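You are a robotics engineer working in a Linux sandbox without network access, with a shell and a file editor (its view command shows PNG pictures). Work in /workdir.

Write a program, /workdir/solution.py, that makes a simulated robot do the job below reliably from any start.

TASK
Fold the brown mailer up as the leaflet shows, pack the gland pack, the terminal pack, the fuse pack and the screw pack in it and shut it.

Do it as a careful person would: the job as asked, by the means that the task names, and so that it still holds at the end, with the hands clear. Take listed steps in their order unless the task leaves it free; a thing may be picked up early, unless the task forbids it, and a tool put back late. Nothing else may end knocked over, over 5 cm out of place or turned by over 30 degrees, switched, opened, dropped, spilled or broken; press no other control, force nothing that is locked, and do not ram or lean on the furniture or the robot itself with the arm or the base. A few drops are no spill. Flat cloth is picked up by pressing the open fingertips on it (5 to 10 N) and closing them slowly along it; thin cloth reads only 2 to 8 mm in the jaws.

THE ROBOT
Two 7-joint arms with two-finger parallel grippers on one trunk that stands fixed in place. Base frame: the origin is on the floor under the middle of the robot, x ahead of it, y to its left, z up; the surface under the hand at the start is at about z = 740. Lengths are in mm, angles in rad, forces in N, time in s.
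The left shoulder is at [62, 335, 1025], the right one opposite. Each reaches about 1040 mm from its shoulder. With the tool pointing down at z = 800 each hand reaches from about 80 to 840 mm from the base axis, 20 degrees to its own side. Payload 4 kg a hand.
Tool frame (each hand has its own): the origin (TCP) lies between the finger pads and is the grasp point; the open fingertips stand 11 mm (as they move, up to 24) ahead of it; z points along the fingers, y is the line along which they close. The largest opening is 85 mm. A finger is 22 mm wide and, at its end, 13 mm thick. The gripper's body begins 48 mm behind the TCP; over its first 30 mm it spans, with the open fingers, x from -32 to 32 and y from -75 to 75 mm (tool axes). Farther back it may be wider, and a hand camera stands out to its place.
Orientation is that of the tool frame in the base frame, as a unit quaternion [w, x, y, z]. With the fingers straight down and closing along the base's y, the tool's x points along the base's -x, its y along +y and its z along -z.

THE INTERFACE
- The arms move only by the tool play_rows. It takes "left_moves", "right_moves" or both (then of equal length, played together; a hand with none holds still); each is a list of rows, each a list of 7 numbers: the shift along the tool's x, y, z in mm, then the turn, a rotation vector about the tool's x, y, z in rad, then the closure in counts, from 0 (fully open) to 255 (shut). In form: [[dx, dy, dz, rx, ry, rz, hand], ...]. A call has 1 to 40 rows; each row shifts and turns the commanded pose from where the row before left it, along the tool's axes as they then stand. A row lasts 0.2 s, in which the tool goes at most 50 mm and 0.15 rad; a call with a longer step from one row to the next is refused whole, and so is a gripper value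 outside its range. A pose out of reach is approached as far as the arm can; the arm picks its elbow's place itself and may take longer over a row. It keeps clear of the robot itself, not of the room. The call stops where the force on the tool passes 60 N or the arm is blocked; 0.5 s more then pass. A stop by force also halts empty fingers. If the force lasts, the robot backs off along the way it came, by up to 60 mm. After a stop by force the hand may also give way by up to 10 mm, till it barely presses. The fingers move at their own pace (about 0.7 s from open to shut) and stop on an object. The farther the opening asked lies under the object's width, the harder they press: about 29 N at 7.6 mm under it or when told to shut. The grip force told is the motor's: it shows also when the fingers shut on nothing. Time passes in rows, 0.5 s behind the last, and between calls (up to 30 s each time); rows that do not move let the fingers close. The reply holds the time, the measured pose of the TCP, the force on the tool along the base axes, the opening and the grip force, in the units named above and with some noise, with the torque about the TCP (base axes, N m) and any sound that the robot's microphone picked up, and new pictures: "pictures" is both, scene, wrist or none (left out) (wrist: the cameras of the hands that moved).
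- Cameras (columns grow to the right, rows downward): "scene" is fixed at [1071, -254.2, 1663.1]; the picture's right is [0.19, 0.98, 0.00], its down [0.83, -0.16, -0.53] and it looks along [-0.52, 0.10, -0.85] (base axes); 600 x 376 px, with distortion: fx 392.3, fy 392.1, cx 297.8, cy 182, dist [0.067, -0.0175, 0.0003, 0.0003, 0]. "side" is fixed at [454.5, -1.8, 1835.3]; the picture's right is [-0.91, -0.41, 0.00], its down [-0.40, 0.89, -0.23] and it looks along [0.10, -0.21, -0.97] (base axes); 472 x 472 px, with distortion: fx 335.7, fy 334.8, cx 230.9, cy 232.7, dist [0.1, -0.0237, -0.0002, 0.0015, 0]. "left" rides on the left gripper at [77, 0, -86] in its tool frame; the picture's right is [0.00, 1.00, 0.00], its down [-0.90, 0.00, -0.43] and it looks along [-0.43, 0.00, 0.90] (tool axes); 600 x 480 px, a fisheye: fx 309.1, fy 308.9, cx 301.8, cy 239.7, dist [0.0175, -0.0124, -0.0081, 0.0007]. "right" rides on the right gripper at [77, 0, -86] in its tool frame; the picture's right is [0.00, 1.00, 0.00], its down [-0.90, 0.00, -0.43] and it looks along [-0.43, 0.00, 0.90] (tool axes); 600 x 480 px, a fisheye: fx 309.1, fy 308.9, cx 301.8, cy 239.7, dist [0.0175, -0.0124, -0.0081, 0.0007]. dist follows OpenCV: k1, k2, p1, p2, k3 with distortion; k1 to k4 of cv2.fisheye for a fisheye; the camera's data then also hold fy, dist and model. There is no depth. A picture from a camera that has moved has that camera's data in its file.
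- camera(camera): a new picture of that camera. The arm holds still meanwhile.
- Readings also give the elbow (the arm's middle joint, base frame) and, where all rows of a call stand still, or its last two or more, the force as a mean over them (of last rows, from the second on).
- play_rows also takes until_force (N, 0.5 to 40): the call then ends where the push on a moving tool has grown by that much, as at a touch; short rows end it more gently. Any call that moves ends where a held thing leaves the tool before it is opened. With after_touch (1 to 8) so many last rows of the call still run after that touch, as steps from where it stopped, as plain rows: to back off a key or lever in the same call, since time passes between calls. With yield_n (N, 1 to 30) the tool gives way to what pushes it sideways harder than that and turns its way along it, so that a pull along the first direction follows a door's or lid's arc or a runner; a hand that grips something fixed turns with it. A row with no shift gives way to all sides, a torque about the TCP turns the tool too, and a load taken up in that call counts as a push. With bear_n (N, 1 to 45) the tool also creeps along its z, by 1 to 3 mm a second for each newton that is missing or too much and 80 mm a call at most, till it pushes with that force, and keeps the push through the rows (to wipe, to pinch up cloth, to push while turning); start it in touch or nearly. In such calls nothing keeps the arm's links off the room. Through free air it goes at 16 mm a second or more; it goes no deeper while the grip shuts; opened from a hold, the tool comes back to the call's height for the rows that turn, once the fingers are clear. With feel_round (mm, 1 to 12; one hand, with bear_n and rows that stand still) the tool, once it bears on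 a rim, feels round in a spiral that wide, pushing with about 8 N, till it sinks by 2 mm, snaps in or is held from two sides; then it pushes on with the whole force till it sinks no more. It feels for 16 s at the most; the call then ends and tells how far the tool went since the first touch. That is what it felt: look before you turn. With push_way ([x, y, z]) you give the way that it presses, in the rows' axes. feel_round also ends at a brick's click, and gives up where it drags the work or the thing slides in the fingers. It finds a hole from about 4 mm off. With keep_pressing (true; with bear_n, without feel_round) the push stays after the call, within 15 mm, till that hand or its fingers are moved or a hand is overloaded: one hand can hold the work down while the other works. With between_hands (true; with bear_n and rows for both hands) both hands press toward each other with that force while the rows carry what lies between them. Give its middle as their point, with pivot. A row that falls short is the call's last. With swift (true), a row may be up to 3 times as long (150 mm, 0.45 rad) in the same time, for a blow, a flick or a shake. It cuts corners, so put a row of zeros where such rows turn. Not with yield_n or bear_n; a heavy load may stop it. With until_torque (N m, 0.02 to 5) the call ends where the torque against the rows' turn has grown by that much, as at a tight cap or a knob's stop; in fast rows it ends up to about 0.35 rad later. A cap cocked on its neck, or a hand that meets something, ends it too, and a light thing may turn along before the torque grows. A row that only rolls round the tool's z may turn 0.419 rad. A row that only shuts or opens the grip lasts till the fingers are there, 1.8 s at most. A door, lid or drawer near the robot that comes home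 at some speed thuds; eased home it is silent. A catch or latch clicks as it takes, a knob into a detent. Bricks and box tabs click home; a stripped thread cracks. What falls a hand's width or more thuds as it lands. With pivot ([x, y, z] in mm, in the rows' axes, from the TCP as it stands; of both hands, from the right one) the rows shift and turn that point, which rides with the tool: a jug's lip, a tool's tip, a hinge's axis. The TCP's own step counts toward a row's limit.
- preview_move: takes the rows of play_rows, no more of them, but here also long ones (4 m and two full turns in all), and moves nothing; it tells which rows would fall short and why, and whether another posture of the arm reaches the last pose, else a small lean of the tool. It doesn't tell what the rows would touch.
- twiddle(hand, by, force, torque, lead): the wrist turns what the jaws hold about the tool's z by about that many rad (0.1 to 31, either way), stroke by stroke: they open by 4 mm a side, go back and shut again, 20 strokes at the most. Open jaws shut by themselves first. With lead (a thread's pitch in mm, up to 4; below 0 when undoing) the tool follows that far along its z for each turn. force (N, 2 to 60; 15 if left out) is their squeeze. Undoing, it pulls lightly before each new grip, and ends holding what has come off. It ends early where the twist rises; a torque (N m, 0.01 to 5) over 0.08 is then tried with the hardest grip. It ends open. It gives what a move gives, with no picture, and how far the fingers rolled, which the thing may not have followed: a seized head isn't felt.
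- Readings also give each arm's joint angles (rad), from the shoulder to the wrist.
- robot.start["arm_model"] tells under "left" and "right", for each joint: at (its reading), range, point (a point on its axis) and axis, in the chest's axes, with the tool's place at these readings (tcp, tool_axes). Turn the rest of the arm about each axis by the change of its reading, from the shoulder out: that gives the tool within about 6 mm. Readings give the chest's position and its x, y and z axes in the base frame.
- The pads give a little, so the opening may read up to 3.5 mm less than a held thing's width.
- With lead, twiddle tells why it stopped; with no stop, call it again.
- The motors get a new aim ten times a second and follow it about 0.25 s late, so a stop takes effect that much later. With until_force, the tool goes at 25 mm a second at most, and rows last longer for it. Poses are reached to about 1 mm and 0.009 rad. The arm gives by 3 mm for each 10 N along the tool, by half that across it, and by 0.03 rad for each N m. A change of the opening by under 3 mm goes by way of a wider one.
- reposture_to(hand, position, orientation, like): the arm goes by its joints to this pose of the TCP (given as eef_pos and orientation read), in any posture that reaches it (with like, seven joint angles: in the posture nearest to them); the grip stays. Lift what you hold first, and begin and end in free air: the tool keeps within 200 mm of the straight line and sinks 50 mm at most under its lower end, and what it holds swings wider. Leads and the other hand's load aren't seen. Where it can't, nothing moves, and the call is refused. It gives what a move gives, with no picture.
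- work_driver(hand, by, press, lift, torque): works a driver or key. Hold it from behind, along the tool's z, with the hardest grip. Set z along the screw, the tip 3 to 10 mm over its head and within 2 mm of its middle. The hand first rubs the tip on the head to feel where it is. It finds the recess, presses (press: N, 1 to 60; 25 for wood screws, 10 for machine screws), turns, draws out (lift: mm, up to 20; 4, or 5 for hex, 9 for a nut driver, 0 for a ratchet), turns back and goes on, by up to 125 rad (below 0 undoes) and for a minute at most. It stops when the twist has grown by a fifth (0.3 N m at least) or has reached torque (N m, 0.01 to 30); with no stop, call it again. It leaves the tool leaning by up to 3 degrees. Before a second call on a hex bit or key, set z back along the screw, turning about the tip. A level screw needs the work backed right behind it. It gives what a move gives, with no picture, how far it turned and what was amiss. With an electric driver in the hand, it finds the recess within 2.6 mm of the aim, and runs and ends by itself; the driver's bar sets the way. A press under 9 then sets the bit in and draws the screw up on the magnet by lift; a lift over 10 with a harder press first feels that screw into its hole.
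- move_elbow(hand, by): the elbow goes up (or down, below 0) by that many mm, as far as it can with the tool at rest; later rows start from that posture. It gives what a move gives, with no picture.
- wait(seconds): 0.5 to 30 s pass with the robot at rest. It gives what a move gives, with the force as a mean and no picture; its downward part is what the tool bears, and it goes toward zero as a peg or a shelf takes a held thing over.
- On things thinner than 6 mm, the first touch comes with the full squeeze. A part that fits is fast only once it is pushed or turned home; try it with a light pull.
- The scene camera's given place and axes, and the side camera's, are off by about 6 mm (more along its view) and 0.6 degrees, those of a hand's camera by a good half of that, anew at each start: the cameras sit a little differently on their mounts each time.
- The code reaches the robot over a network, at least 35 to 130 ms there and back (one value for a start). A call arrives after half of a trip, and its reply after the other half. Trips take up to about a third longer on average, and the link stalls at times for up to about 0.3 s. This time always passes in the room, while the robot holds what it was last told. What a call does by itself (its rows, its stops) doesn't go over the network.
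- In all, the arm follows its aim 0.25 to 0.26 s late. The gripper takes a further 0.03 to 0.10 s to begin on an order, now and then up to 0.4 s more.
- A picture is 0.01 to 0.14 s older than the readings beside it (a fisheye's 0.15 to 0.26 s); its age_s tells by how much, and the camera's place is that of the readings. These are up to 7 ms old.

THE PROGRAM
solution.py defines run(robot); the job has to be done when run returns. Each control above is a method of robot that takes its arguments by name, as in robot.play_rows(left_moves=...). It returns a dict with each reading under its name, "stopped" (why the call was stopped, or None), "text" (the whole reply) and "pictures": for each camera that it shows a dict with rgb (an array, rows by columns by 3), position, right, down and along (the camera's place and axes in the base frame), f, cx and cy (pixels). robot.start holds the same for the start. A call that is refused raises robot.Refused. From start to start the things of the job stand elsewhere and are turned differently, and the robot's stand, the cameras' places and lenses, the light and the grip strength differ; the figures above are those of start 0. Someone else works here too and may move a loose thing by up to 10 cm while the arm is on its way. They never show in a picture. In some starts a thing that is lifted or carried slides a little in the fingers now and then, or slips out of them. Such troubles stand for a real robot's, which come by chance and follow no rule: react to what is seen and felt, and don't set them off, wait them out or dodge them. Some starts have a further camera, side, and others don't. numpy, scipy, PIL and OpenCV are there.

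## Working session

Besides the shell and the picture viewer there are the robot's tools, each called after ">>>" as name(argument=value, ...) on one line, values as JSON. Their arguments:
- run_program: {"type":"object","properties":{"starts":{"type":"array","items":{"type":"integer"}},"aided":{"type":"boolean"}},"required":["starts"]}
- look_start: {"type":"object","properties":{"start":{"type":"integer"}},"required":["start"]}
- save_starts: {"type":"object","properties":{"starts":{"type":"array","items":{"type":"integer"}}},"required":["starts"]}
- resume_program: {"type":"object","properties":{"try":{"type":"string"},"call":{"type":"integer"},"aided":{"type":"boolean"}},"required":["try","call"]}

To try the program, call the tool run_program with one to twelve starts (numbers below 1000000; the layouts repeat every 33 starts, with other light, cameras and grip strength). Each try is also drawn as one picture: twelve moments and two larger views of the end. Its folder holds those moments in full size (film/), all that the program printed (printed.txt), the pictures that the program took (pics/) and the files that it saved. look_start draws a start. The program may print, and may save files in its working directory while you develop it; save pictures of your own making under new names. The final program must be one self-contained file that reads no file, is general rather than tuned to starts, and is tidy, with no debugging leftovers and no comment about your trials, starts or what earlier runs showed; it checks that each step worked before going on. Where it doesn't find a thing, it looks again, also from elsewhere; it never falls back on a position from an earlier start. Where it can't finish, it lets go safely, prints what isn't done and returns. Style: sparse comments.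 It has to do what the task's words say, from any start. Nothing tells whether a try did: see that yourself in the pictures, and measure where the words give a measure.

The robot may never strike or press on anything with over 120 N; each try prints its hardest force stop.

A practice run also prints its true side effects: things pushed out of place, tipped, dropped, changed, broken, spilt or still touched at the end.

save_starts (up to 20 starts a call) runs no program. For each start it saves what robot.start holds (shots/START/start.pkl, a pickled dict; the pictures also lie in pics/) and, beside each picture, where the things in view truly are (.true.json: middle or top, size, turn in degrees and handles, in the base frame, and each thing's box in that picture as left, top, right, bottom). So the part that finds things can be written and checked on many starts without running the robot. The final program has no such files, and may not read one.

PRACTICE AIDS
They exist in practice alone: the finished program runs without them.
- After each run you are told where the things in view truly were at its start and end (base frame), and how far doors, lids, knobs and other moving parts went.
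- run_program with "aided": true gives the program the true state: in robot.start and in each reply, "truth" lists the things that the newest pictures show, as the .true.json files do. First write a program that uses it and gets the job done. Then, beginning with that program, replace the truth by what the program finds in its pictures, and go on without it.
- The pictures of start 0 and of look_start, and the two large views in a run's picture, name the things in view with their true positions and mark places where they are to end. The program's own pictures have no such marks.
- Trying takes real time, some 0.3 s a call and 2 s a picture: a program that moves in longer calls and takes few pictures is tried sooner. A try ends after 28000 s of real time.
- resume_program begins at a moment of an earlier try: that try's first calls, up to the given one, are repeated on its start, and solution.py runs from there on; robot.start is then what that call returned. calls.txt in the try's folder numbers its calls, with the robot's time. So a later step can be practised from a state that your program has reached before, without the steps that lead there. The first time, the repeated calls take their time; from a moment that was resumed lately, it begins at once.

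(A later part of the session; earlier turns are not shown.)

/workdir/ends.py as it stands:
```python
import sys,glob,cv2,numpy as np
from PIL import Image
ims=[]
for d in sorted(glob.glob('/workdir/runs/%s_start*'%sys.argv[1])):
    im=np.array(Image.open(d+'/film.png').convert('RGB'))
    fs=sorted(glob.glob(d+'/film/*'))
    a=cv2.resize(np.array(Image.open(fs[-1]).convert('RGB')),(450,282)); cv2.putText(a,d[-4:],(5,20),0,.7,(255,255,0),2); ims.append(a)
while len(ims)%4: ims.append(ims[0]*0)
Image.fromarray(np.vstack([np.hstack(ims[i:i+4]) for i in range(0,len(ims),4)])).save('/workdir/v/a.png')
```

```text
truly, parts that move: brown mailer right lid wing turns from 90 (shut) to 0 (open) degrees: 0 at the start, 0 to 95 on the way, 88.9 at the end; brown mailer left inner wall turns from 90 (shut) to 0 (open) degrees: 0 at the start, 0 to 106.6 on the way, 86.7 at the end; brown mailer left wall top turns from 90 (shut) to 0 (open) degrees: 0 at the start, -0.4 to 98.5 on the way, 92.7 at the end; brown mailer right back ear turns from 90 (shut) to 0 (open) degrees: 0 at the start, -27.8 to 157.8 on the way, 89.5 at the end; brown mailer left back ear turns from 90 (shut) to 0 (open) degrees: 0 at the start, -27.8 to 154.1 on the way, 89.6 at the end; brown mailer left outer wall turns from 90 (shut) to 0 (open) degrees: 0 at the start, -0.1 to 90.5 on the way, 89.6 at the end; brown mailer lid turns from 90 (shut) to 0 (open) degrees: 0 at the start, 0 to 92.6 on the way, 92.6 at the end; brown mailer tuck flap turns from 90 (shut) to 0 (open) degrees: -0 at the start, -0 to 125.5 on the way, 86.8 at the end
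The mailer is folded, packed and shut.

start 1027: the program ran to its end; ended at 755 s after 438 calls; force stops 0; side effects: none; picture: runs/101_start1027/film.png
truly, at the start (base frame, mm): brown mailer middle [447.0, -103.0, 741.0], turned -80.0 degrees; gland pack middle [641.0, 131.0, 751.0], turned -51.0 degrees; brown mailer inside top [451.0, -102.0, 743.0], turned -80.0 degrees; terminal pack middle [382.0, -387.0, 750.0], turned 152.0 degrees; fuse pack middle [430.0, 294.0, 749.0], turned -156.0 degrees; screw pack middle [456.0, -466.0, 749.0], turned 152.0 degrees; brown mailer right inner wall middle [481.0, -304.0, 741.0], turned to 0.0 degrees (shut 90.0, open 0.0); brown mailer right wall top middle [475.0, -270.0, 741.0], turned to 0.0 degrees (shut 90.0, open 0.0); brown mailer right outer wall middle [469.0, -236.0, 741.0], turned to 0.0 degrees (shut 90.0, open 0.0); brown mailer left back ear middle [519.0, 40.0, 741.0], turned to 0.0 degrees (shut 90.0, open 0.0); brown mailer left inner wall middle [413.0, 99.0, 741.0], turned to 0.0 degrees (shut 90.0, open 0.0); brown mailer right back ear middle [561.0, -214.0, 741.0], turned to 0.0 degrees (shut 90.0, open 0.0); brown mailer left wall top middle [419.0, 65.0, 741.0], turned to 0.0 degrees (shut 90.0, open 0.0); brown mailer right front ear middle [375.0, -245.0, 741.0], turned to -0.0 degrees (shut 90.0, open 0.0); brown mailer left lid wing middle [616.0, 43.0, 741.0], turned to 0.0 degrees (shut 90.0, open 0.0); brown mailer left outer wall middle [425.0, 31.0, 741.0], turned to 0.0 degrees (shut 90.0, open 0.0)
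truly, at the end (base frame, mm): brown mailer middle [469.0, 2.0, 741.0], turned 90.0 degrees; brown mailer left wall top middle [470.0, -99.0, 804.0], turned to 92.2 degrees (shut 90.0, open 0.0); brown mailer right wall top middle [469.0, 102.0, 804.0], turned to 92.9 degrees (shut 90.0, open 0.0); brown mailer left outer wall middle [470.0, -102.0, 773.0], turned to 89.6 degrees (shut 90.0, open 0.0); brown mailer right outer wall middle [469.0, 105.0, 773.0], turned to 89.6 degrees (shut 90.0, open 0.0); brown mailer left lid wing middle [467.0, -91.0, 781.0], turned to 88.6 degrees (shut 90.0, open 0.0); brown mailer right lid wing middle [467.0, 94.0, 781.0], turned to 88.9 degrees (shut 90.0, open 0.0); brown mailer left inner wall middle [470.0, -95.0, 773.0], turned to 87.5 degrees (shut 90.0, open 0.0); brown mailer right inner wall middle [469.0, 98.0, 773.0], turned to 86.5 degrees (shut 90.0, open 0.0); brown mailer right front ear middle [504.0, 102.0, 771.0], turned to 89.6 degrees (shut 90.0, open 0.0); brown mailer lid middle [466.0, 2.0, 805.0], turned to 91.5 degrees (shut 90.0, open 0.0); brown mailer back wall middle [404.0, 1.0, 773.0], turned to 88.1 degrees (shut 90.0, open 0.0); brown mailer tuck flap middle [529.0, 2.0, 777.0], turned to 88.0 degrees (shut 90.0, open 0.0); brown mailer front wall middle [533.0, 2.0, 773.0], turned to 91.1 degrees (shut 90.0, open 0.0)
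truly, parts that move: brown mailer right inner wall turns from 90 (shut) to 0 (open) degrees: 0 at the start, 0 to 109.6 on the way, 86.5 at the end; brown mailer right wall top turns from 90 (shut) to 0 (open) degrees: 0 at the start, 0 to 98.4 on the way, 92.9 at the end; brown mailer right outer wall turns from 90 (shut) to 0 (open) degrees: 0 at the start, -0.1 to 90.5 on the way, 89.6 at the end; brown mailer left back ear turns from 90 (shut) to 0 (open) degrees: 0 at the start, -31 to 152.4 on the way, 90 at the end; brown mailer left inner wall turns from 90 (shut) to 0 (open) degrees: 0 at the start, 0 to 110.2 on the way, 87.5 at the end; brown mailer right back ear turns from 90 (shut) to 0 (open) degrees: 0 at the start, -31 to 157.3 on the way, 89.6 at the end; brown mailer left wall top turns from 90 (shut) to 0 (open) degrees: 0 at the start, -0.3 to 98.6 on the way, 92.2 at the end; brown mailer right front ear turns from 90 (shut) to 0 (open) degrees: -0 at the start, -27.9 to 162.4 on the way, 89.6 at the end
The mailer is folded, packed and shut.

start 1028: the program ran to its end; ended at 695 s after 381 calls; force stops 0; side effects: none; picture: runs/101_start1028/film.png
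truly, at the start (base frame, mm): brown mailer middle [401.0, 80.0, 741.0], turned -132.0 degrees; gland pack middle [339.0, 385.0, 751.0], turned -131.0 degrees; brown mailer inside top [404.0, 78.0, 743.0], turned -132.0 degrees; terminal pack middle [413.0, -201.0, 750.0], turned -128.0 degrees; fuse pack middle [608.0, 316.0, 749.0], turned -156.0 degrees; screw pack middle [324.0, -257.0, 749.0], turned 115.0 degrees; brown mailer lid middle [543.0, -46.0, 741.0], turned to -0.0 degrees (shut 90.0, open 0.0); brown mailer right lid wing middle [467.0, -133.0, 741.0], turned to 0.0 degrees (shut 90.0, open 0.0); brown mailer tuck flap middle [610.0, -106.0, 741.0], turned to -0.0 degrees (shut 90.0, open 0.0); brown mailer left front ear middle [417.0, 239.0, 741.0], turned to -0.0 degrees (shut 90.0, open 0.0); brown mailer left inner wall middle [537.0, 233.0, 741.0], turned to 0.0 degrees (shut 90.0, open 0.0); brown mailer left wall top middle [514.0, 207.0, 741.0], turned to 0.0 degrees (shut 90.0, open 0.0); brown mailer left outer wall middle [491.0, 181.0, 741.0], turned to 0.0 degrees (shut 90.0, open 0.0); brown mailer back wall middle [473.0, 17.0, 741.0], turned to -0.0 degrees (shut 90.0, open 0.0); brown mailer right back ear middle [386.0, -78.0, 741.0], turned to 0.0 degrees (shut 90.0, open 0.0); brown mailer left lid wing middle [621.0, 40.0, 741.0], turned to 0.0 degrees (shut 90.0, open 0.0)
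truly, at the end (base frame, mm): brown mailer middle [467.0, 0.0, 741.0], turned 91.0 degrees; brown mailer right wall top middle [466.0, 100.0, 804.0], turned to 91.1 degrees (shut 90.0, open 0.0); brown mailer left wall top middle [468.0, -100.0, 804.0], turned to 92.9 degrees (shut 90.0, open 0.0); brown mailer right outer wall middle [466.0, 103.0, 773.0], turned to 89.6 degrees (shut 90.0, open 0.0); brown mailer left outer wall middle [468.0, -104.0, 773.0], turned to 89.6 degrees (shut 90.0, open 0.0); brown mailer right lid wing middle [462.0, 92.0, 781.0], turned to 89.0 degrees (shut 90.0, open 0.0); brown mailer left lid wing middle [464.0, -93.0, 781.0], turned to 88.6 degrees (shut 90.0, open 0.0); brown mailer right inner wall middle [466.0, 96.0, 773.0], turned to 88.2 degrees (shut 90.0, open 0.0); brown mailer left inner wall middle [468.0, -97.0, 773.0], turned to 86.7 degrees (shut 90.0, open 0.0); brown mailer right front ear middle [501.0, 100.0, 771.0], turned to 89.6 degrees (shut 90.0, open 0.0); brown mailer lid middle [462.0, 0.0, 804.0], turned to 93.2 degrees (shut 90.0, open 0.0); brown mailer back wall middle [401.0, -1.0, 773.0], turned to 86.7 degrees (shut 90.0, open 0.0); brown mailer tuck flap middle [526.0, 1.0, 777.0], turned to 86.2 degrees (shut 90.0, open 0.0); brown mailer front wall middle [531.0, 1.0, 773.0], turned to 91.2 degrees (shut 90.0, open 0.0)
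truly, parts that move: brown mailer lid turns from 90 (shut) to 0 (open) degrees: -0 at the start, -0 to 93.2 on the way, 93.2 at the end; brown mailer right lid wing turns from 90 (shut) to 0 (open) degrees: 0 at the start, -0.6 to 94.5 on the way, 89 at the end; brown mailer tuck flap turns from 90 (shut) to 0 (open) degrees: -0 at the start, -0.3 to 129.1 on the way, 86.2 at the end; brown mailer left front ear turns from 90 (shut) to 0 (open) degrees: -0 at the start, -36.1 to 157.7 on the way, 90.2 at the end; brown mailer left inner wall turns from 90 (shut) to 0 (open) degrees: 0 at the start, -0.1 to 108.7 on the way, 86.7 at the end; brown mailer left wall top turns from 90 (shut) to 0 (open) degrees: 0 at the start, -0.5 to 98.5 on the way, 92.9 at the end; brown mailer left outer wall turns from 90 (shut) to 0 (open) degrees: 0 at the start, 0 to 90.5 on the way, 89.6 at the end; brown mailer back wall turns from 90 (shut) to 0 (open) degrees: -0 at the start, -0 to 152.2 on the way, 86.7 at the end
The mailer is folded, packed and shut.

start 1029: the program ran to its end; ended at 798 s after 450 calls; force stops 0; side effects: none; picture: runs/101_start1029/film.png
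truly, at the start (base frame, mm): brown mailer middle [611.0, 115.0, 743.0], turned -126.0 degrees; gland pack middle [426.0, 230.0, 751.0], turned -89.0 degrees; brown mailer inside top [614.0, 112.0, 745.0], turned -126.0 degrees; terminal pack middle [630.0, -135.0, 750.0], turned -121.0 degrees; fuse pack middle [439.0, 482.0, 749.0], turned -76.0 degrees; screw pack middle [445.0, -126.0, 749.0], turned 70.0 degrees; brown mailer left front ear middle [609.0, 274.0, 745.0], turned to -0.3 degrees (shut 90.0, open 0.0); brown mailer right inner wall middle [492.0, -51.0, 742.0], turned to 0.1 degrees (shut 90.0, open 0.0); brown mailer right wall top middle [512.0, -24.0, 742.0], turned to 0.1 degrees (shut 90.0, open 0.0); brown mailer right back ear middle [613.0, -45.0, 742.0], turned to 1.1 degrees (shut 90.0, open 0.0); brown mailer left outer wall middle [690.0, 224.0, 745.0], turned to -0.7 degrees (shut 90.0, open 0.0); brown mailer left wall top middle [710.0, 253.0, 745.0], turned to -0.2 degrees (shut 90.0, open 0.0); brown mailer front wall middle [534.0, 170.0, 743.0], turned to 0.0 degrees (shut 90.0, open 0.0); brown mailer left inner wall middle [730.0, 281.0, 745.0], turned to -0.2 degrees (shut 90.0, open 0.0); brown mailer right outer wall middle [533.0, 5.0, 742.0], turned to 0.9 degrees (shut 90.0, open 0.0); brown mailer right lid wing middle [699.0, -90.0, 742.0], turned to 1.1 degrees (shut 90.0, open 0.0)
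truly, at the end (base frame, mm): brown mailer middle [467.0, 1.0, 741.0], turned 90.0 degrees; brown mailer right wall top middle [467.0, 101.0, 804.0], turned to 92.1 degrees (shut 90.0, open 0.0); brown mailer left wall top middle [468.0, -99.0, 804.0], turned to 92.6 degrees (shut 90.0, open 0.0); brown mailer right outer wall middle [467.0, 105.0, 773.0], turned to 89.6 degrees (shut 90.0, open 0.0); brown mailer left outer wall middle [468.0, -102.0, 773.0], turned to 89.6 degrees (shut 90.0, open 0.0); brown mailer right lid wing middle [463.0, 94.0, 781.0], turned to 89.0 degrees (shut 90.0, open 0.0); brown mailer left lid wing middle [464.0, -91.0, 781.0], turned to 88.9 degrees (shut 90.0, open 0.0); brown mailer right inner wall middle [467.0, 98.0, 773.0], turned to 87.2 degrees (shut 90.0, open 0.0); brown mailer left inner wall middle [468.0, -95.0, 773.0], turned to 86.8 degrees (shut 90.0, open 0.0); brown mailer right front ear middle [501.0, 102.0, 771.0], turned to 89.6 degrees (shut 90.0, open 0.0); brown mailer lid middle [462.0, 1.0, 804.0], turned to 93.3 degrees (shut 90.0, open 0.0); brown mailer back wall middle [401.0, 1.0, 773.0], turned to 86.7 degrees (shut 90.0, open 0.0); brown mailer tuck flap middle [526.0, 2.0, 776.0], turned to 86.1 degrees (shut 90.0, open 0.0); brown mailer front wall middle [531.0, 2.0, 773.0], turned to 91.1 degrees (shut 90.0, open 0.0)
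truly, parts that move: brown mailer left front ear turns from 90 (shut) to 0 (open) degrees: -0.3 at the start, -27.9 to 161 on the way, 89.6 at the end; brown mailer right inner wall turns from 90 (shut) to 0 (open) degrees: 0.1 at the start, 0 to 109.7 on the way, 87.2 at the end; brown mailer right wall top turns from 90 (shut) to 0 (open) degrees: 0.1 at the start, -0.2 to 98.3 on the way, 92.1 at the end; brown mailer right back ear turns from 90 (shut) to 0 (open) degrees: 1.1 at the start, -30.2 to 154.5 on the way, 89.5 at the end; brown mailer left outer wall turns from 90 (shut) to 0 (open) degrees: -0.7 at the start, -0.7 to 90.5 on the way, 89.6 at the end; brown mailer left wall top turns from 90 (shut) to 0 (open) degrees: -0.2 at the start, -0.4 to 98.3 on the way, 92.6 at the end; brown mailer front wall turns from 90 (shut) to 0 (open) degrees: 0 at the start, 0 to 146.9 on the way, 91.1 at the end; brown mailer left inner wall turns from 90 (shut) to 0 (open) degrees: -0.2 at the start, -0.2 to 109.7 on the way, 86.8 at the end
The mailer is folded, packed and shut.

start 1030: the program ran to its end; ended at 725 s after 393 calls; force stops 0; side effects: none; picture: runs/101_start1030/film.png
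truly, at the start (base frame, mm): brown mailer middle [611.0, 54.0, 741.0], turned -167.0 degrees; gland pack middle [623.0, 310.0, 751.0], turned 133.0 degrees; brown mailer inside top [612.0, 50.0, 743.0], turned -167.0 degrees; terminal pack middle [722.0, -318.0, 750.0], turned -117.0 degrees; fuse pack middle [467.0, 366.0, 749.0], turned -96.0 degrees; screw pack middle [492.0, -277.0, 749.0], turned 134.0 degrees; brown mailer right lid wing middle [539.0, -157.0, 741.0], turned to 0.0 degrees (shut 90.0, open 0.0); brown mailer right back ear middle [506.0, -66.0, 741.0], turned to 0.0 degrees (shut 90.0, open 0.0); brown mailer lid middle [652.0, -131.0, 741.0], turned to 0.0 degrees (shut 90.0, open 0.0); brown mailer tuck flap middle [671.0, -219.0, 741.0], turned to -0.0 degrees (shut 90.0, open 0.0); brown mailer back wall middle [631.0, -39.0, 741.0], turned to -0.0 degrees (shut 90.0, open 0.0); brown mailer right outer wall middle [479.0, 25.0, 741.0], turned to -0.0 degrees (shut 90.0, open 0.0); brown mailer right wall top middle [445.0, 17.0, 741.0], turned to 0.0 degrees (shut 90.0, open 0.0); brown mailer right inner wall middle [411.0, 10.0, 741.0], turned to 0.0 degrees (shut 90.0, open 0.0); brown mailer right front ear middle [465.0, 118.0, 741.0], turned to -0.0 degrees (shut 90.0, open 0.0); brown mailer front wall middle [590.0, 147.0, 741.0], turned to 0.0 degrees (shut 90.0, open 0.0)
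truly, at the end (base frame, mm): brown mailer middle [471.0, 1.0, 741.0], turned 90.0 degrees; brown mailer right wall top middle [471.0, 102.0, 805.0], turned to 90.3 degrees (shut 90.0, open 0.0); brown mailer left wall top middle [470.0, -99.0, 804.0], turned to 92.9 degrees (shut 90.0, open 0.0); brown mailer right outer wall middle [471.0, 105.0, 773.0], turned to 89.6 degrees (shut 90.0, open 0.0); brown mailer left outer wall middle [470.0, -102.0, 773.0], turned to 89.6 degrees (shut 90.0, open 0.0); brown mailer right lid wing middle [467.0, 94.0, 781.0], turned to 89.0 degrees (shut 90.0, open 0.0); brown mailer right inner wall middle [471.0, 98.0, 773.0], turned to 89.1 degrees (shut 90.0, open 0.0); brown mailer left lid wing middle [466.0, -91.0, 781.0], turned to 88.5 degrees (shut 90.0, open 0.0); brown mailer right front ear middle [506.0, 101.0, 771.0], turned to 89.6 degrees (shut 90.0, open 0.0); brown mailer left inner wall middle [470.0, -95.0, 773.0], turned to 86.9 degrees (shut 90.0, open 0.0); brown mailer lid middle [465.0, 1.0, 804.0], turned to 93.9 degrees (shut 90.0, open 0.0); brown mailer back wall middle [405.0, 2.0, 773.0], turned to 86.1 degrees (shut 90.0, open 0.0); brown mailer tuck flap middle [529.0, 1.0, 776.0], turned to 85.4 degrees (shut 90.0, open 0.0); brown mailer front wall middle [534.0, 1.0, 773.0], turned to 91.1 degrees (shut 90.0, open 0.0)
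truly, parts that move: brown mailer right lid wing turns from 90 (shut) to 0 (open) degrees: 0 at the start, -0.9 to 95 on the way, 89 at the end; brown mailer right back ear turns from 90 (shut) to 0 (open) degrees: 0 at the start, -33.9 to 156.9 on the way, 89.5 at the end; brown mailer lid turns from 90 (shut) to 0 (open) degrees: 0 at the start, -1 to 93.9 on the way, 93.9 at the end; brown mailer tuck flap turns from 90 (shut) to 0 (open) degrees: -0 at the start, -0 to 131.1 on the way, 85.4 at the end; brown mailer back wall turns from 90 (shut) to 0 (open) degrees: -0 at the start, -0.1 to 149.3 on the way, 86.1 at the end; brown mailer right outer wall turns from 90 (shut) to 0 (open) degrees: -0 at the start, -0.1 to 90.5 on the way, 89.6 at the end; brown mailer right wall top turns from 90 (shut) to 0 (open) degrees: 0 at the start, 0 to 98.1 on the way, 90.3 at the end; brown mailer right inner wall turns from 90 (shut) to 0 (open) degrees: 0 at the start, 0 to 109.9 on the way, 89.1 at the end
The mailer is folded, packed and shut.

start 1031: the program ran to its end; ended at 683 s after 377 calls; force stops 0; side effects: none; picture: runs/101_start1031/film.png
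truly, at the start (base frame, mm): brown mailer middle [496.0, 71.0, 741.0], turned -30.0 degrees; gland pack middle [365.0, 359.0, 751.0], turned 35.0 degrees; brown mailer inside top [498.0, 75.0, 743.0], turned -30.0 degrees; terminal pack middle [297.0, -158.0, 750.0], turned -53.0 degrees; fuse pack middle [286.0, 269.0, 749.0], turned -122.0 degrees; screw pack middle [324.0, -265.0, 749.0], turned 94.0 degrees; brown mailer left lid wing middle [490.0, 294.0, 741.0], turned to 0.0 degrees (shut 90.0, open 0.0); brown mailer lid middle [590.0, 236.0, 741.0], turned to 0.0 degrees (shut 90.0, open 0.0); brown mailer tuck flap middle [635.0, 314.0, 741.0], turned to -0.0 degrees (shut 90.0, open 0.0); brown mailer back wall middle [543.0, 154.0, 741.0], turned to -0.0 degrees (shut 90.0, open 0.0); brown mailer left back ear middle [431.0, 217.0, 741.0], turned to 0.0 degrees (shut 90.0, open 0.0); brown mailer right lid wing middle [691.0, 179.0, 741.0], turned to 0.0 degrees (shut 90.0, open 0.0); brown mailer right back ear middle [654.0, 89.0, 741.0], turned to 0.0 degrees (shut 90.0, open 0.0); brown mailer left outer wall middle [379.0, 138.0, 741.0], turned to 0.0 degrees (shut 90.0, open 0.0); brown mailer front wall middle [448.0, -11.0, 741.0], turned to 0.0 degrees (shut 90.0, open 0.0); brown mailer right front ear middle [560.0, -74.0, 741.0], turned to -0.0 degrees (shut 90.0, open 0.0)
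truly, at the end (base frame, mm): brown mailer middle [467.0, 2.0, 741.0], turned 88.0 degrees; brown mailer right wall top middle [471.0, 102.0, 804.0], turned to 91.7 degrees (shut 90.0, open 0.0); brown mailer left wall top middle [463.0, -98.0, 804.0], turned to 91.9 degrees (shut 90.0, open 0.0); brown mailer right outer wall middle [471.0, 105.0, 773.0], turned to 89.6 degrees (shut 90.0, open 0.0); brown mailer right lid wing middle [467.0, 94.0, 781.0], turned to 88.9 degrees (shut 90.0, open 0.0); brown mailer right inner wall middle [471.0, 98.0, 773.0], turned to 87.6 degrees (shut 90.0, open 0.0); brown mailer left outer wall middle [463.0, -102.0, 773.0], turned to 89.6 degrees (shut 90.0, open 0.0); brown mailer left lid wing middle [460.0, -91.0, 781.0], turned to 88.8 degrees (shut 90.0, open 0.0); brown mailer left inner wall middle [463.0, -95.0, 773.0], turned to 87.6 degrees (shut 90.0, open 0.0); brown mailer lid middle [462.0, 2.0, 805.0], turned to 92.8 degrees (shut 90.0, open 0.0); brown mailer back wall middle [401.0, 4.0, 773.0], turned to 86.8 degrees (shut 90.0, open 0.0); brown mailer tuck flap middle [526.0, -1.0, 777.0], turned to 86.6 degrees (shut 90.0, open 0.0); brown mailer front wall middle [530.0, -1.0, 773.0], turned to 90.8 degrees (shut 90.0, open 0.0)
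truly, parts that move: brown mailer left lid wing turns from 90 (shut) to 0 (open) degrees: 0 at the start, -0.2 to 96.4 on the way, 88.8 at the end; brown mailer lid turns from 90 (shut) to 0 (open) degrees: 0 at the start, 0 to 92.8 on the way, 92.8 at the end; brown mailer tuck flap turns from 90 (shut) to 0 (open) degrees: -0 at the start, -0.3 to 126 on the way, 86.6 at the end; brown mailer back wall turns from 90 (shut) to 0 (open) degrees: -0 at the start, -0 to 147.9 on the way, 86.8 at the end; brown mailer left back ear turns from 90 (shut) to 0 (open) degrees: 0 at the start, -27.8 to 154 on the way, 90.1 at the end; brown mailer right lid wing turns from 90 (shut) to 0 (open) degrees: 0 at the start, -0.3 to 93.9 on the way, 88.9 at the end; brown mailer right back ear turns from 90 (shut) to 0 (open) degrees: 0 at the start, -27.8 to 153.2 on the way, 89.5 at the end; brown mailer left outer wall turns from 90 (shut) to 0 (open) degrees: 0 at the start, -0.1 to 90.4 on the way, 89.6 at the end
The mailer is folded, packed and shut.

start 1032: the program ran to its end; ended at 731 s after 406 calls; force stops 0; side effects: none; picture: runs/101_start1032/film.png
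truly, at the start (base frame, mm): brown mailer middle [628.0, -124.0, 741.0], turned 1.0 degrees; gland pack middle [591.0, 228.0, 751.0], turned -167.0 degrees; brown mailer inside top [628.0, -120.0, 743.0], turned 1.0 degrees; terminal pack middle [682.0, -316.0, 750.0], turned -59.0 degrees; fuse pack middle [401.0, 215.0, 749.0], turned -62.0 degrees; screw pack middle [423.0, -270.0, 749.0], turned 91.0 degrees; brown mailer left lid wing middle [510.0, 65.0, 741.0], turned to 0.0 degrees (shut 90.0, open 0.0); brown mailer tuck flap middle [624.0, 155.0, 741.0], turned to -0.0 degrees (shut 90.0, open 0.0); brown mailer lid middle [625.0, 65.0, 741.0], turned to 0.0 degrees (shut 90.0, open 0.0); brown mailer left inner wall middle [424.0, -127.0, 741.0], turned to 0.0 degrees (shut 90.0, open 0.0); brown mailer left front ear middle [501.0, -220.0, 741.0], turned to -0.0 degrees (shut 90.0, open 0.0); brown mailer left wall top middle [458.0, -127.0, 741.0], turned to 0.0 degrees (shut 90.0, open 0.0); brown mailer left back ear middle [498.0, -32.0, 741.0], turned to 0.0 degrees (shut 90.0, open 0.0); brown mailer left outer wall middle [493.0, -126.0, 741.0], turned to 0.0 degrees (shut 90.0, open 0.0); brown mailer back wall middle [627.0, -29.0, 741.0], turned to -0.0 degrees (shut 90.0, open 0.0); brown mailer right lid wing middle [741.0, 68.0, 741.0], turned to 0.0 degrees (shut 90.0, open 0.0)
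truly, at the end (base frame, mm): brown mailer left wall top middle [465.0, -101.0, 805.0], turned to 88.9 degrees (shut 90.0, open 0.0); brown mailer right wall top middle [473.0, 100.0, 805.0], turned to 89.4 degrees (shut 90.0, open 0.0); brown mailer right outer wall middle [473.0, 103.0, 773.0], turned to 89.6 degrees (shut 90.0, open 0.0); brown mailer left outer wall middle [465.0, -104.0, 773.0], turned to 89.6 degrees (shut 90.0, open 0.0); brown mailer right lid wing middle [469.0, 92.0, 781.0], turned to 89.0 degrees (shut 90.0, open 0.0); brown mailer left lid wing middle [461.0, -93.0, 781.0], turned to 88.6 degrees (shut 90.0, open 0.0); brown mailer left inner wall middle [465.0, -97.0, 774.0], turned to 90.9 degrees (shut 90.0, open 0.0); brown mailer right inner wall middle [473.0, 96.0, 774.0], turned to 89.9 degrees (shut 90.0, open 0.0); brown mailer lid middle [464.0, 0.0, 804.0], turned to 93.4 degrees (shut 90.0, open 0.0); brown mailer back wall middle [403.0, 2.0, 773.0], turned to 86.9 degrees (shut 90.0, open 0.0); brown mailer tuck flap middle [528.0, -3.0, 776.0], turned to 86.0 degrees (shut 90.0, open 0.0); brown mailer front wall middle [532.0, -3.0, 773.0], turned to 91.2 degrees (shut 90.0, open 0.0)
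truly, parts that move: brown mailer left lid wing turns from 90 (shut) to 0 (open) degrees: 0 at the start, 0 to 95.2 on the way, 88.6 at the end; brown mailer tuck flap turns from 90 (shut) to 0 (open) degrees: -0 at the start, -0 to 130.6 on the way, 86 at the end; brown mailer lid turns from 90 (shut) to 0 (open) degrees: 0 at the start, -0.1 to 93.4 on the way, 93.4 at the end; brown mailer left inner wall turns from 90 (shut) to 0 (open) degrees: 0 at the start, 0 to 107.3 on the way, 90.9 at the end; brown mailer left front ear turns from 90 (shut) to 0 (open) degrees: -0 at the start, -31.8 to 162.2 on the way, 89.5 at the end; brown mailer left wall top turns from 90 (shut) to 0 (open) degrees: 0 at the start, -0.5 to 98.2 on the way, 88.9 at the end; brown mailer left back ear turns from 90 (shut) to 0 (open) degrees: 0 at the start, -41.7 to 157.2 on the way, 89.6 at the end; brown mailer left outer wall turns from 90 (shut) to 0 (open) degrees: 0 at the start, -0.2 to 90.5 on the way, 89.6 at the end
The mailer is folded, packed and shut.

start 1033: the program ran to its end; ended at 762 s after 424 calls; force stops 0; side effects: none; picture: runs/101_start1033/film.png
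truly, at the start (base frame, mm): brown mailer middle [531.0, 24.0, 741.0], turned -125.0 degrees; gland pack middle [375.0, 332.0, 751.0], turned -137.0 degrees; brown mailer inside top [535.0, 21.0, 743.0], turned -125.0 degrees; terminal pack middle [415.0, -233.0, 750.0], turned 164.0 degrees; fuse pack middle [391.0, 203.0, 749.0], turned 92.0 degrees; screw pack middle [544.0, -428.0, 749.0], turned 12.0 degrees; brown mailer right back ear middle [536.0, -136.0, 741.0], turned to 0.0 degrees (shut 90.0, open 0.0); brown mailer right inner wall middle [416.0, -145.0, 741.0], turned to 0.0 degrees (shut 90.0, open 0.0); brown mailer right wall top middle [435.0, -116.0, 741.0], turned to 0.0 degrees (shut 90.0, open 0.0); brown mailer right lid wing middle [623.0, -180.0, 741.0], turned to 0.0 degrees (shut 90.0, open 0.0); brown mailer right outer wall middle [455.0, -88.0, 741.0], turned to 0.0 degrees (shut 90.0, open 0.0); brown mailer left front ear middle [527.0, 183.0, 741.0], turned to -0.0 degrees (shut 90.0, open 0.0); brown mailer left outer wall middle [608.0, 135.0, 741.0], turned to 0.0 degrees (shut 90.0, open 0.0); brown mailer left wall top middle [628.0, 164.0, 741.0], turned to 0.0 degrees (shut 90.0, open 0.0); brown mailer front wall middle [453.0, 78.0, 741.0], turned to 0.0 degrees (shut 90.0, open 0.0); brown mailer back wall middle [610.0, -31.0, 741.0], turned to -0.0 degrees (shut 90.0, open 0.0)
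truly, at the end (base frame, mm): brown mailer middle [468.0, -1.0, 741.0], turned 92.0 degrees; brown mailer left wall top middle [472.0, -102.0, 805.0], turned to 89.7 degrees (shut 90.0, open 0.0); brown mailer right wall top middle [465.0, 99.0, 804.0], turned to 90.8 degrees (shut 90.0, open 0.0); brown mailer left outer wall middle [472.0, -105.0, 773.0], turned to 89.6 degrees (shut 90.0, open 0.0); brown mailer right outer wall middle [465.0, 102.0, 773.0], turned to 89.6 degrees (shut 90.0, open 0.0); brown mailer left lid wing middle [467.0, -94.0, 781.0], turned to 87.9 degrees (shut 90.0, open 0.0); brown mailer left inner wall middle [472.0, -98.0, 774.0], turned to 90.7 degrees (shut 90.0, open 0.0); brown mailer right lid wing middle [461.0, 91.0, 781.0], turned to 88.9 degrees (shut 90.0, open 0.0); brown mailer right inner wall middle [465.0, 95.0, 773.0], turned to 88.5 degrees (shut 90.0, open 0.0); brown mailer right front ear middle [499.0, 100.0, 771.0], turned to 89.6 degrees (shut 90.0, open 0.0); brown mailer lid middle [463.0, -2.0, 804.0], turned to 93.6 degrees (shut 90.0, open 0.0); brown mailer back wall middle [402.0, -4.0, 773.0], turned to 86.5 degrees (shut 90.0, open 0.0); brown mailer tuck flap middle [527.0, 1.0, 776.0], turned to 85.8 degrees (shut 90.0, open 0.0); brown mailer front wall middle [532.0, 1.0, 773.0], turned to 91.2 degrees (shut 90.0, open 0.0)
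truly, parts that move: brown mailer right back ear turns from 90 (shut) to 0 (open) degrees: 0 at the start, -45.7 to 161.2 on the way, 89.5 at the end; brown mailer right inner wall turns from 90 (shut) to 0 (open) degrees: 0 at the start, 0 to 109.3 on the way, 88.5 at the end; brown mailer right wall top turns from 90 (shut) to 0 (open) degrees: 0 at the start, -0.1 to 98.6 on the way, 90.8 at the end; brown mailer right lid wing turns from 90 (shut) to 0 (open) degrees: 0 at the start, -0.2 to 94 on the way, 88.9 at the end; brown mailer right outer wall turns from 90 (shut) to 0 (open) degrees: 0 at the start, 0 to 90.5 on the way, 89.6 at the end; brown mailer left front ear turns from 90 (shut) to 0 (open) degrees: -0 at the start, -35.5 to 161 on the way, 90.3 at the end; brown mailer left outer wall turns from 90 (shut) to 0 (open) degrees: 0 at the start, -0.1 to 90.4 on the way, 89.6 at the end; brown mailer left wall top turns from 90 (shut) to 0 (open) degrees: 0 at the start, -0.5 to 98.7 on the way, 89.7 at the end
The mailer is folded, packed and shut.

start 1034: the program ran to its end; ended at 743 s after 406 calls; force stops 0; side effects: none; picture: runs/101_start1034/film.png
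truly, at the start (base frame, mm): brown mailer middle [353.0, -39.0, 741.0], turned -86.0 degrees; gland pack middle [514.0, 294.0, 751.0], turned -42.0 degrees; brown mailer inside top [357.0, -39.0, 743.0], turned -86.0 degrees; terminal pack middle [503.0, -305.0, 750.0], turned -57.0 degrees; fuse pack middle [317.0, 282.0, 749.0], turned 132.0 degrees; screw pack middle [300.0, -326.0, 749.0], turned 117.0 degrees; brown mailer right back ear middle [455.0, -162.0, 741.0], turned to 0.0 degrees (shut 90.0, open 0.0); brown mailer right lid wing middle [551.0, -142.0, 741.0], turned to 0.0 degrees (shut 90.0, open 0.0); brown mailer right inner wall middle [366.0, -243.0, 741.0], turned to 0.0 degrees (shut 90.0, open 0.0); brown mailer right wall top middle [364.0, -209.0, 741.0], turned to 0.0 degrees (shut 90.0, open 0.0); brown mailer right outer wall middle [361.0, -174.0, 741.0], turned to 0.0 degrees (shut 90.0, open 0.0); brown mailer left back ear middle [438.0, 95.0, 741.0], turned to 0.0 degrees (shut 90.0, open 0.0); brown mailer back wall middle [448.0, -33.0, 741.0], turned to -0.0 degrees (shut 90.0, open 0.0); brown mailer left lid wing middle [535.0, 88.0, 741.0], turned to 0.0 degrees (shut 90.0, open 0.0); brown mailer lid middle [542.0, -27.0, 741.0], turned to -0.0 degrees (shut 90.0, open 0.0); brown mailer left outer wall middle [344.0, 95.0, 741.0], turned to 0.0 degrees (shut 90.0, open 0.0)
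truly, at the end (base frame, mm): brown mailer right wall top middle [471.0, 101.0, 804.0], turned to 92.1 degrees (shut 90.0, open 0.0); brown mailer left wall top middle [463.0, -99.0, 804.0], turned to 90.9 degrees (shut 90.0, open 0.0); brown mailer right outer wall middle [471.0, 104.0, 773.0], turned to 89.6 degrees (shut 90.0, open 0.0); brown mailer left outer wall middle [463.0, -102.0, 773.0], turned to 89.6 degrees (shut 90.0, open 0.0); brown mailer right lid wing middle [467.0, 94.0, 781.0], turned to 89.0 degrees (shut 90.0, open 0.0); brown mailer right inner wall middle [471.0, 97.0, 773.0], turned to 87.2 degrees (shut 90.0, open 0.0); brown mailer left lid wing middle [459.0, -91.0, 781.0], turned to 88.4 degrees (shut 90.0, open 0.0); brown mailer left inner wall middle [463.0, -96.0, 773.0], turned to 89.0 degrees (shut 90.0, open 0.0); brown mailer lid middle [462.0, 1.0, 804.0], turned to 93.5 degrees (shut 90.0, open 0.0); brown mailer back wall middle [401.0, 4.0, 773.0], turned to 86.5 degrees (shut 90.0, open 0.0); brown mailer tuck flap middle [526.0, -1.0, 776.0], turned to 85.8 degrees (shut 90.0, open 0.0); brown mailer front wall middle [530.0, -2.0, 773.0], turned to 91.2 degrees (shut 90.0, open 0.0); leaflet middle [836.0, -177.0, 873.0], turned -101.0 degrees
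truly, parts that move: brown mailer right back ear turns from 90 (shut) to 0 (open) degrees: 0 at the start, -30.3 to 157.4 on the way, 89.5 at the end; brown mailer right lid wing turns from 90 (shut) to 0 (open) degrees: 0 at the start, -0.1 to 95 on the way, 89 at the end; brown mailer right inner wall turns from 90 (shut) to 0 (open) degrees: 0 at the start, 0 to 108.6 on the way, 87.2 at the end; brown mailer right wall top turns from 90 (shut) to 0 (open) degrees: 0 at the start, 0 to 98.3 on the way, 92.1 at the end; brown mailer right outer wall turns from 90 (shut) to 0 (open) degrees: 0 at the start, 0 to 90.4 on the way, 89.6 at the end; brown mailer left back ear turns from 90 (shut) to 0 (open) degrees: 0 at the start, -30.3 to 155.3 on the way, 89.7 at the end; brown mailer back wall turns from 90 (shut) to 0 (open) degrees: -0 at the start, -0 to 148.6 on the way, 86.5 at the end; brown mailer left lid wing turns from 90 (shut) to 0 (open) degrees: 0 at the start, 0 to 94.4 on the way, 88.4 at the end
The mailer is folded, packed and shut.

start 1035: the program ran to its end; ended at 691 s after 390 calls; force stops 0; side effects: none; picture: runs/101_start1035/film.png
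truly, at the start (base frame, mm): brown mailer middle [388.0, 57.0, 741.0], turned -110.0 degrees; gland pack middle [621.0, 342.0, 751.0], turned -73.0 degrees; brown mailer inside top [392.0, 56.0, 743.0], turned -110.0 degrees; terminal pack middle [609.0, -407.0, 750.0], turned -72.0 degrees; fuse pack middle [446.0, 399.0, 749.0], turned 80.0 degrees; screw pack middle [591.0, -272.0, 749.0], turned 170.0 degrees; brown mailer left wall top middle [447.0, 216.0, 741.0], turned to 0.0 degrees (shut 90.0, open 0.0); brown mailer left inner wall middle [459.0, 249.0, 741.0], turned to 0.0 degrees (shut 90.0, open 0.0); brown mailer left back ear middle [521.0, 145.0, 741.0], turned to 0.0 degrees (shut 90.0, open 0.0); brown mailer left outer wall middle [435.0, 184.0, 741.0], turned to 0.0 degrees (shut 90.0, open 0.0); brown mailer left lid wing middle [607.0, 99.0, 741.0], turned to 0.0 degrees (shut 90.0, open 0.0); brown mailer left front ear middle [344.0, 210.0, 741.0], turned to -0.0 degrees (shut 90.0, open 0.0); brown mailer right back ear middle [432.0, -96.0, 741.0], turned to 0.0 degrees (shut 90.0, open 0.0); brown mailer back wall middle [478.0, 24.0, 741.0], turned to -0.0 degrees (shut 90.0, open 0.0); brown mailer right lid wing middle [527.0, -117.0, 741.0], turned to 0.0 degrees (shut 90.0, open 0.0); brown mailer right outer wall middle [341.0, -70.0, 741.0], turned to 0.0 degrees (shut 90.0, open 0.0)
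truly, at the end (base frame, mm): brown mailer middle [470.0, 1.0, 741.0], turned 88.0 degrees; brown mailer right wall top middle [473.0, 101.0, 804.0], turned to 92.2 degrees (shut 90.0, open 0.0); brown mailer left wall top middle [467.0, -99.0, 804.0], turned to 93.1 degrees (shut 90.0, open 0.0); brown mailer right outer wall middle [473.0, 105.0, 773.0], turned to 89.6 degrees (shut 90.0, open 0.0); brown mailer left outer wall middle [467.0, -102.0, 773.0], turned to 89.6 degrees (shut 90.0, open 0.0); brown mailer right lid wing middle [470.0, 94.0, 781.0], turned to 89.0 degrees (shut 90.0, open 0.0); brown mailer left lid wing middle [464.0, -91.0, 781.0], turned to 89.0 degrees (shut 90.0, open 0.0); brown mailer right inner wall middle [473.0, 98.0, 773.0], turned to 87.1 degrees (shut 90.0, open 0.0); brown mailer left inner wall middle [467.0, -95.0, 773.0], turned to 86.3 degrees (shut 90.0, open 0.0); brown mailer lid middle [466.0, 1.0, 804.0], turned to 92.5 degrees (shut 90.0, open 0.0); brown mailer back wall middle [405.0, 3.0, 773.0], turned to 87.5 degrees (shut 90.0, open 0.0); brown mailer tuck flap middle [529.0, -1.0, 776.0], turned to 86.9 degrees (shut 90.0, open 0.0); brown mailer front wall middle [533.0, -1.0, 773.0], turned to 91.1 degrees (shut 90.0, open 0.0)
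truly, parts that move: brown mailer left wall top turns from 90 (shut) to 0 (open) degrees: 0 at the start, -0.4 to 98.7 on the way, 93.1 at the end; brown mailer left inner wall turns from 90 (shut) to 0 (open) degrees: 0 at the start, 0 to 108.6 on the way, 86.3 at the end; brown mailer left back ear turns from 90 (shut) to 0 (open) degrees: 0 at the start, -45.2 to 153.9 on the way, 89.6 at the end; brown mailer left outer wall turns from 90 (shut) to 0 (open) degrees: 0 at the start, -0.1 to 90.4 on the way, 89.6 at the end; brown mailer left lid wing turns from 90 (shut) to 0 (open) degrees: 0 at the start, -0.3 to 95.4 on the way, 89 at the end; brown mailer left front ear turns from 90 (shut) to 0 (open) degrees: -0 at the start, -29.8 to 160.6 on the way, 89.5 at the end; brown mailer right back ear turns from 90 (shut) to 0 (open) degrees: 0 at the start, -45.2 to 158 on the way, 89.5 at the end; brown mailer back wall turns from 90 (shut) to 0 (open) degrees: -0 at the start, -0 to 152.1 on the way, 87.5 at the end
The mailer is folded, packed and shut.
```

```bash
cd /workdir && python3 ends.py 101 && tail -30 runs/101_start1025/calls.txt | cut -c1-260; wc -l src/*.py
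```

```text
443 784.2 s camera
444 784.4 s camera
445 787.5 s play_rows
446 790.8 s play_rows
447 796.0 s play_rows
448 798.0 s play_rows
449 805.2 s play_rows
450 808.0 s play_rows
451 812.5 s play_rows
452 815.5 s play_rows
453 815.6 s camera
454 815.7 s camera
455 818.8 s play_rows
456 822.2 s play_rows
457 828.5 s play_rows
458 830.0 s play_rows
459 832.4 s play_rows
460 835.4 s play_rows
461 835.5 s camera
462 835.6 s camera
463 838.6 s play_rows
464 842.4 s play_rows
465 848.2 s play_rows
466 850.2 s play_rows
467 859.2 s play_rows
468 862.0 s play_rows
469 864.9 s play_rows
470 866.9 s play_rows
471 868.3 s play_rows
472 881.2 s reposture_to
  152 src/a_core.py
  321 src/b_see.py
  332 src/c_fold.py
   94 src/d_pack.py
  560 src/e_job.py
   76 src/z_dev.py
 1535 total
```

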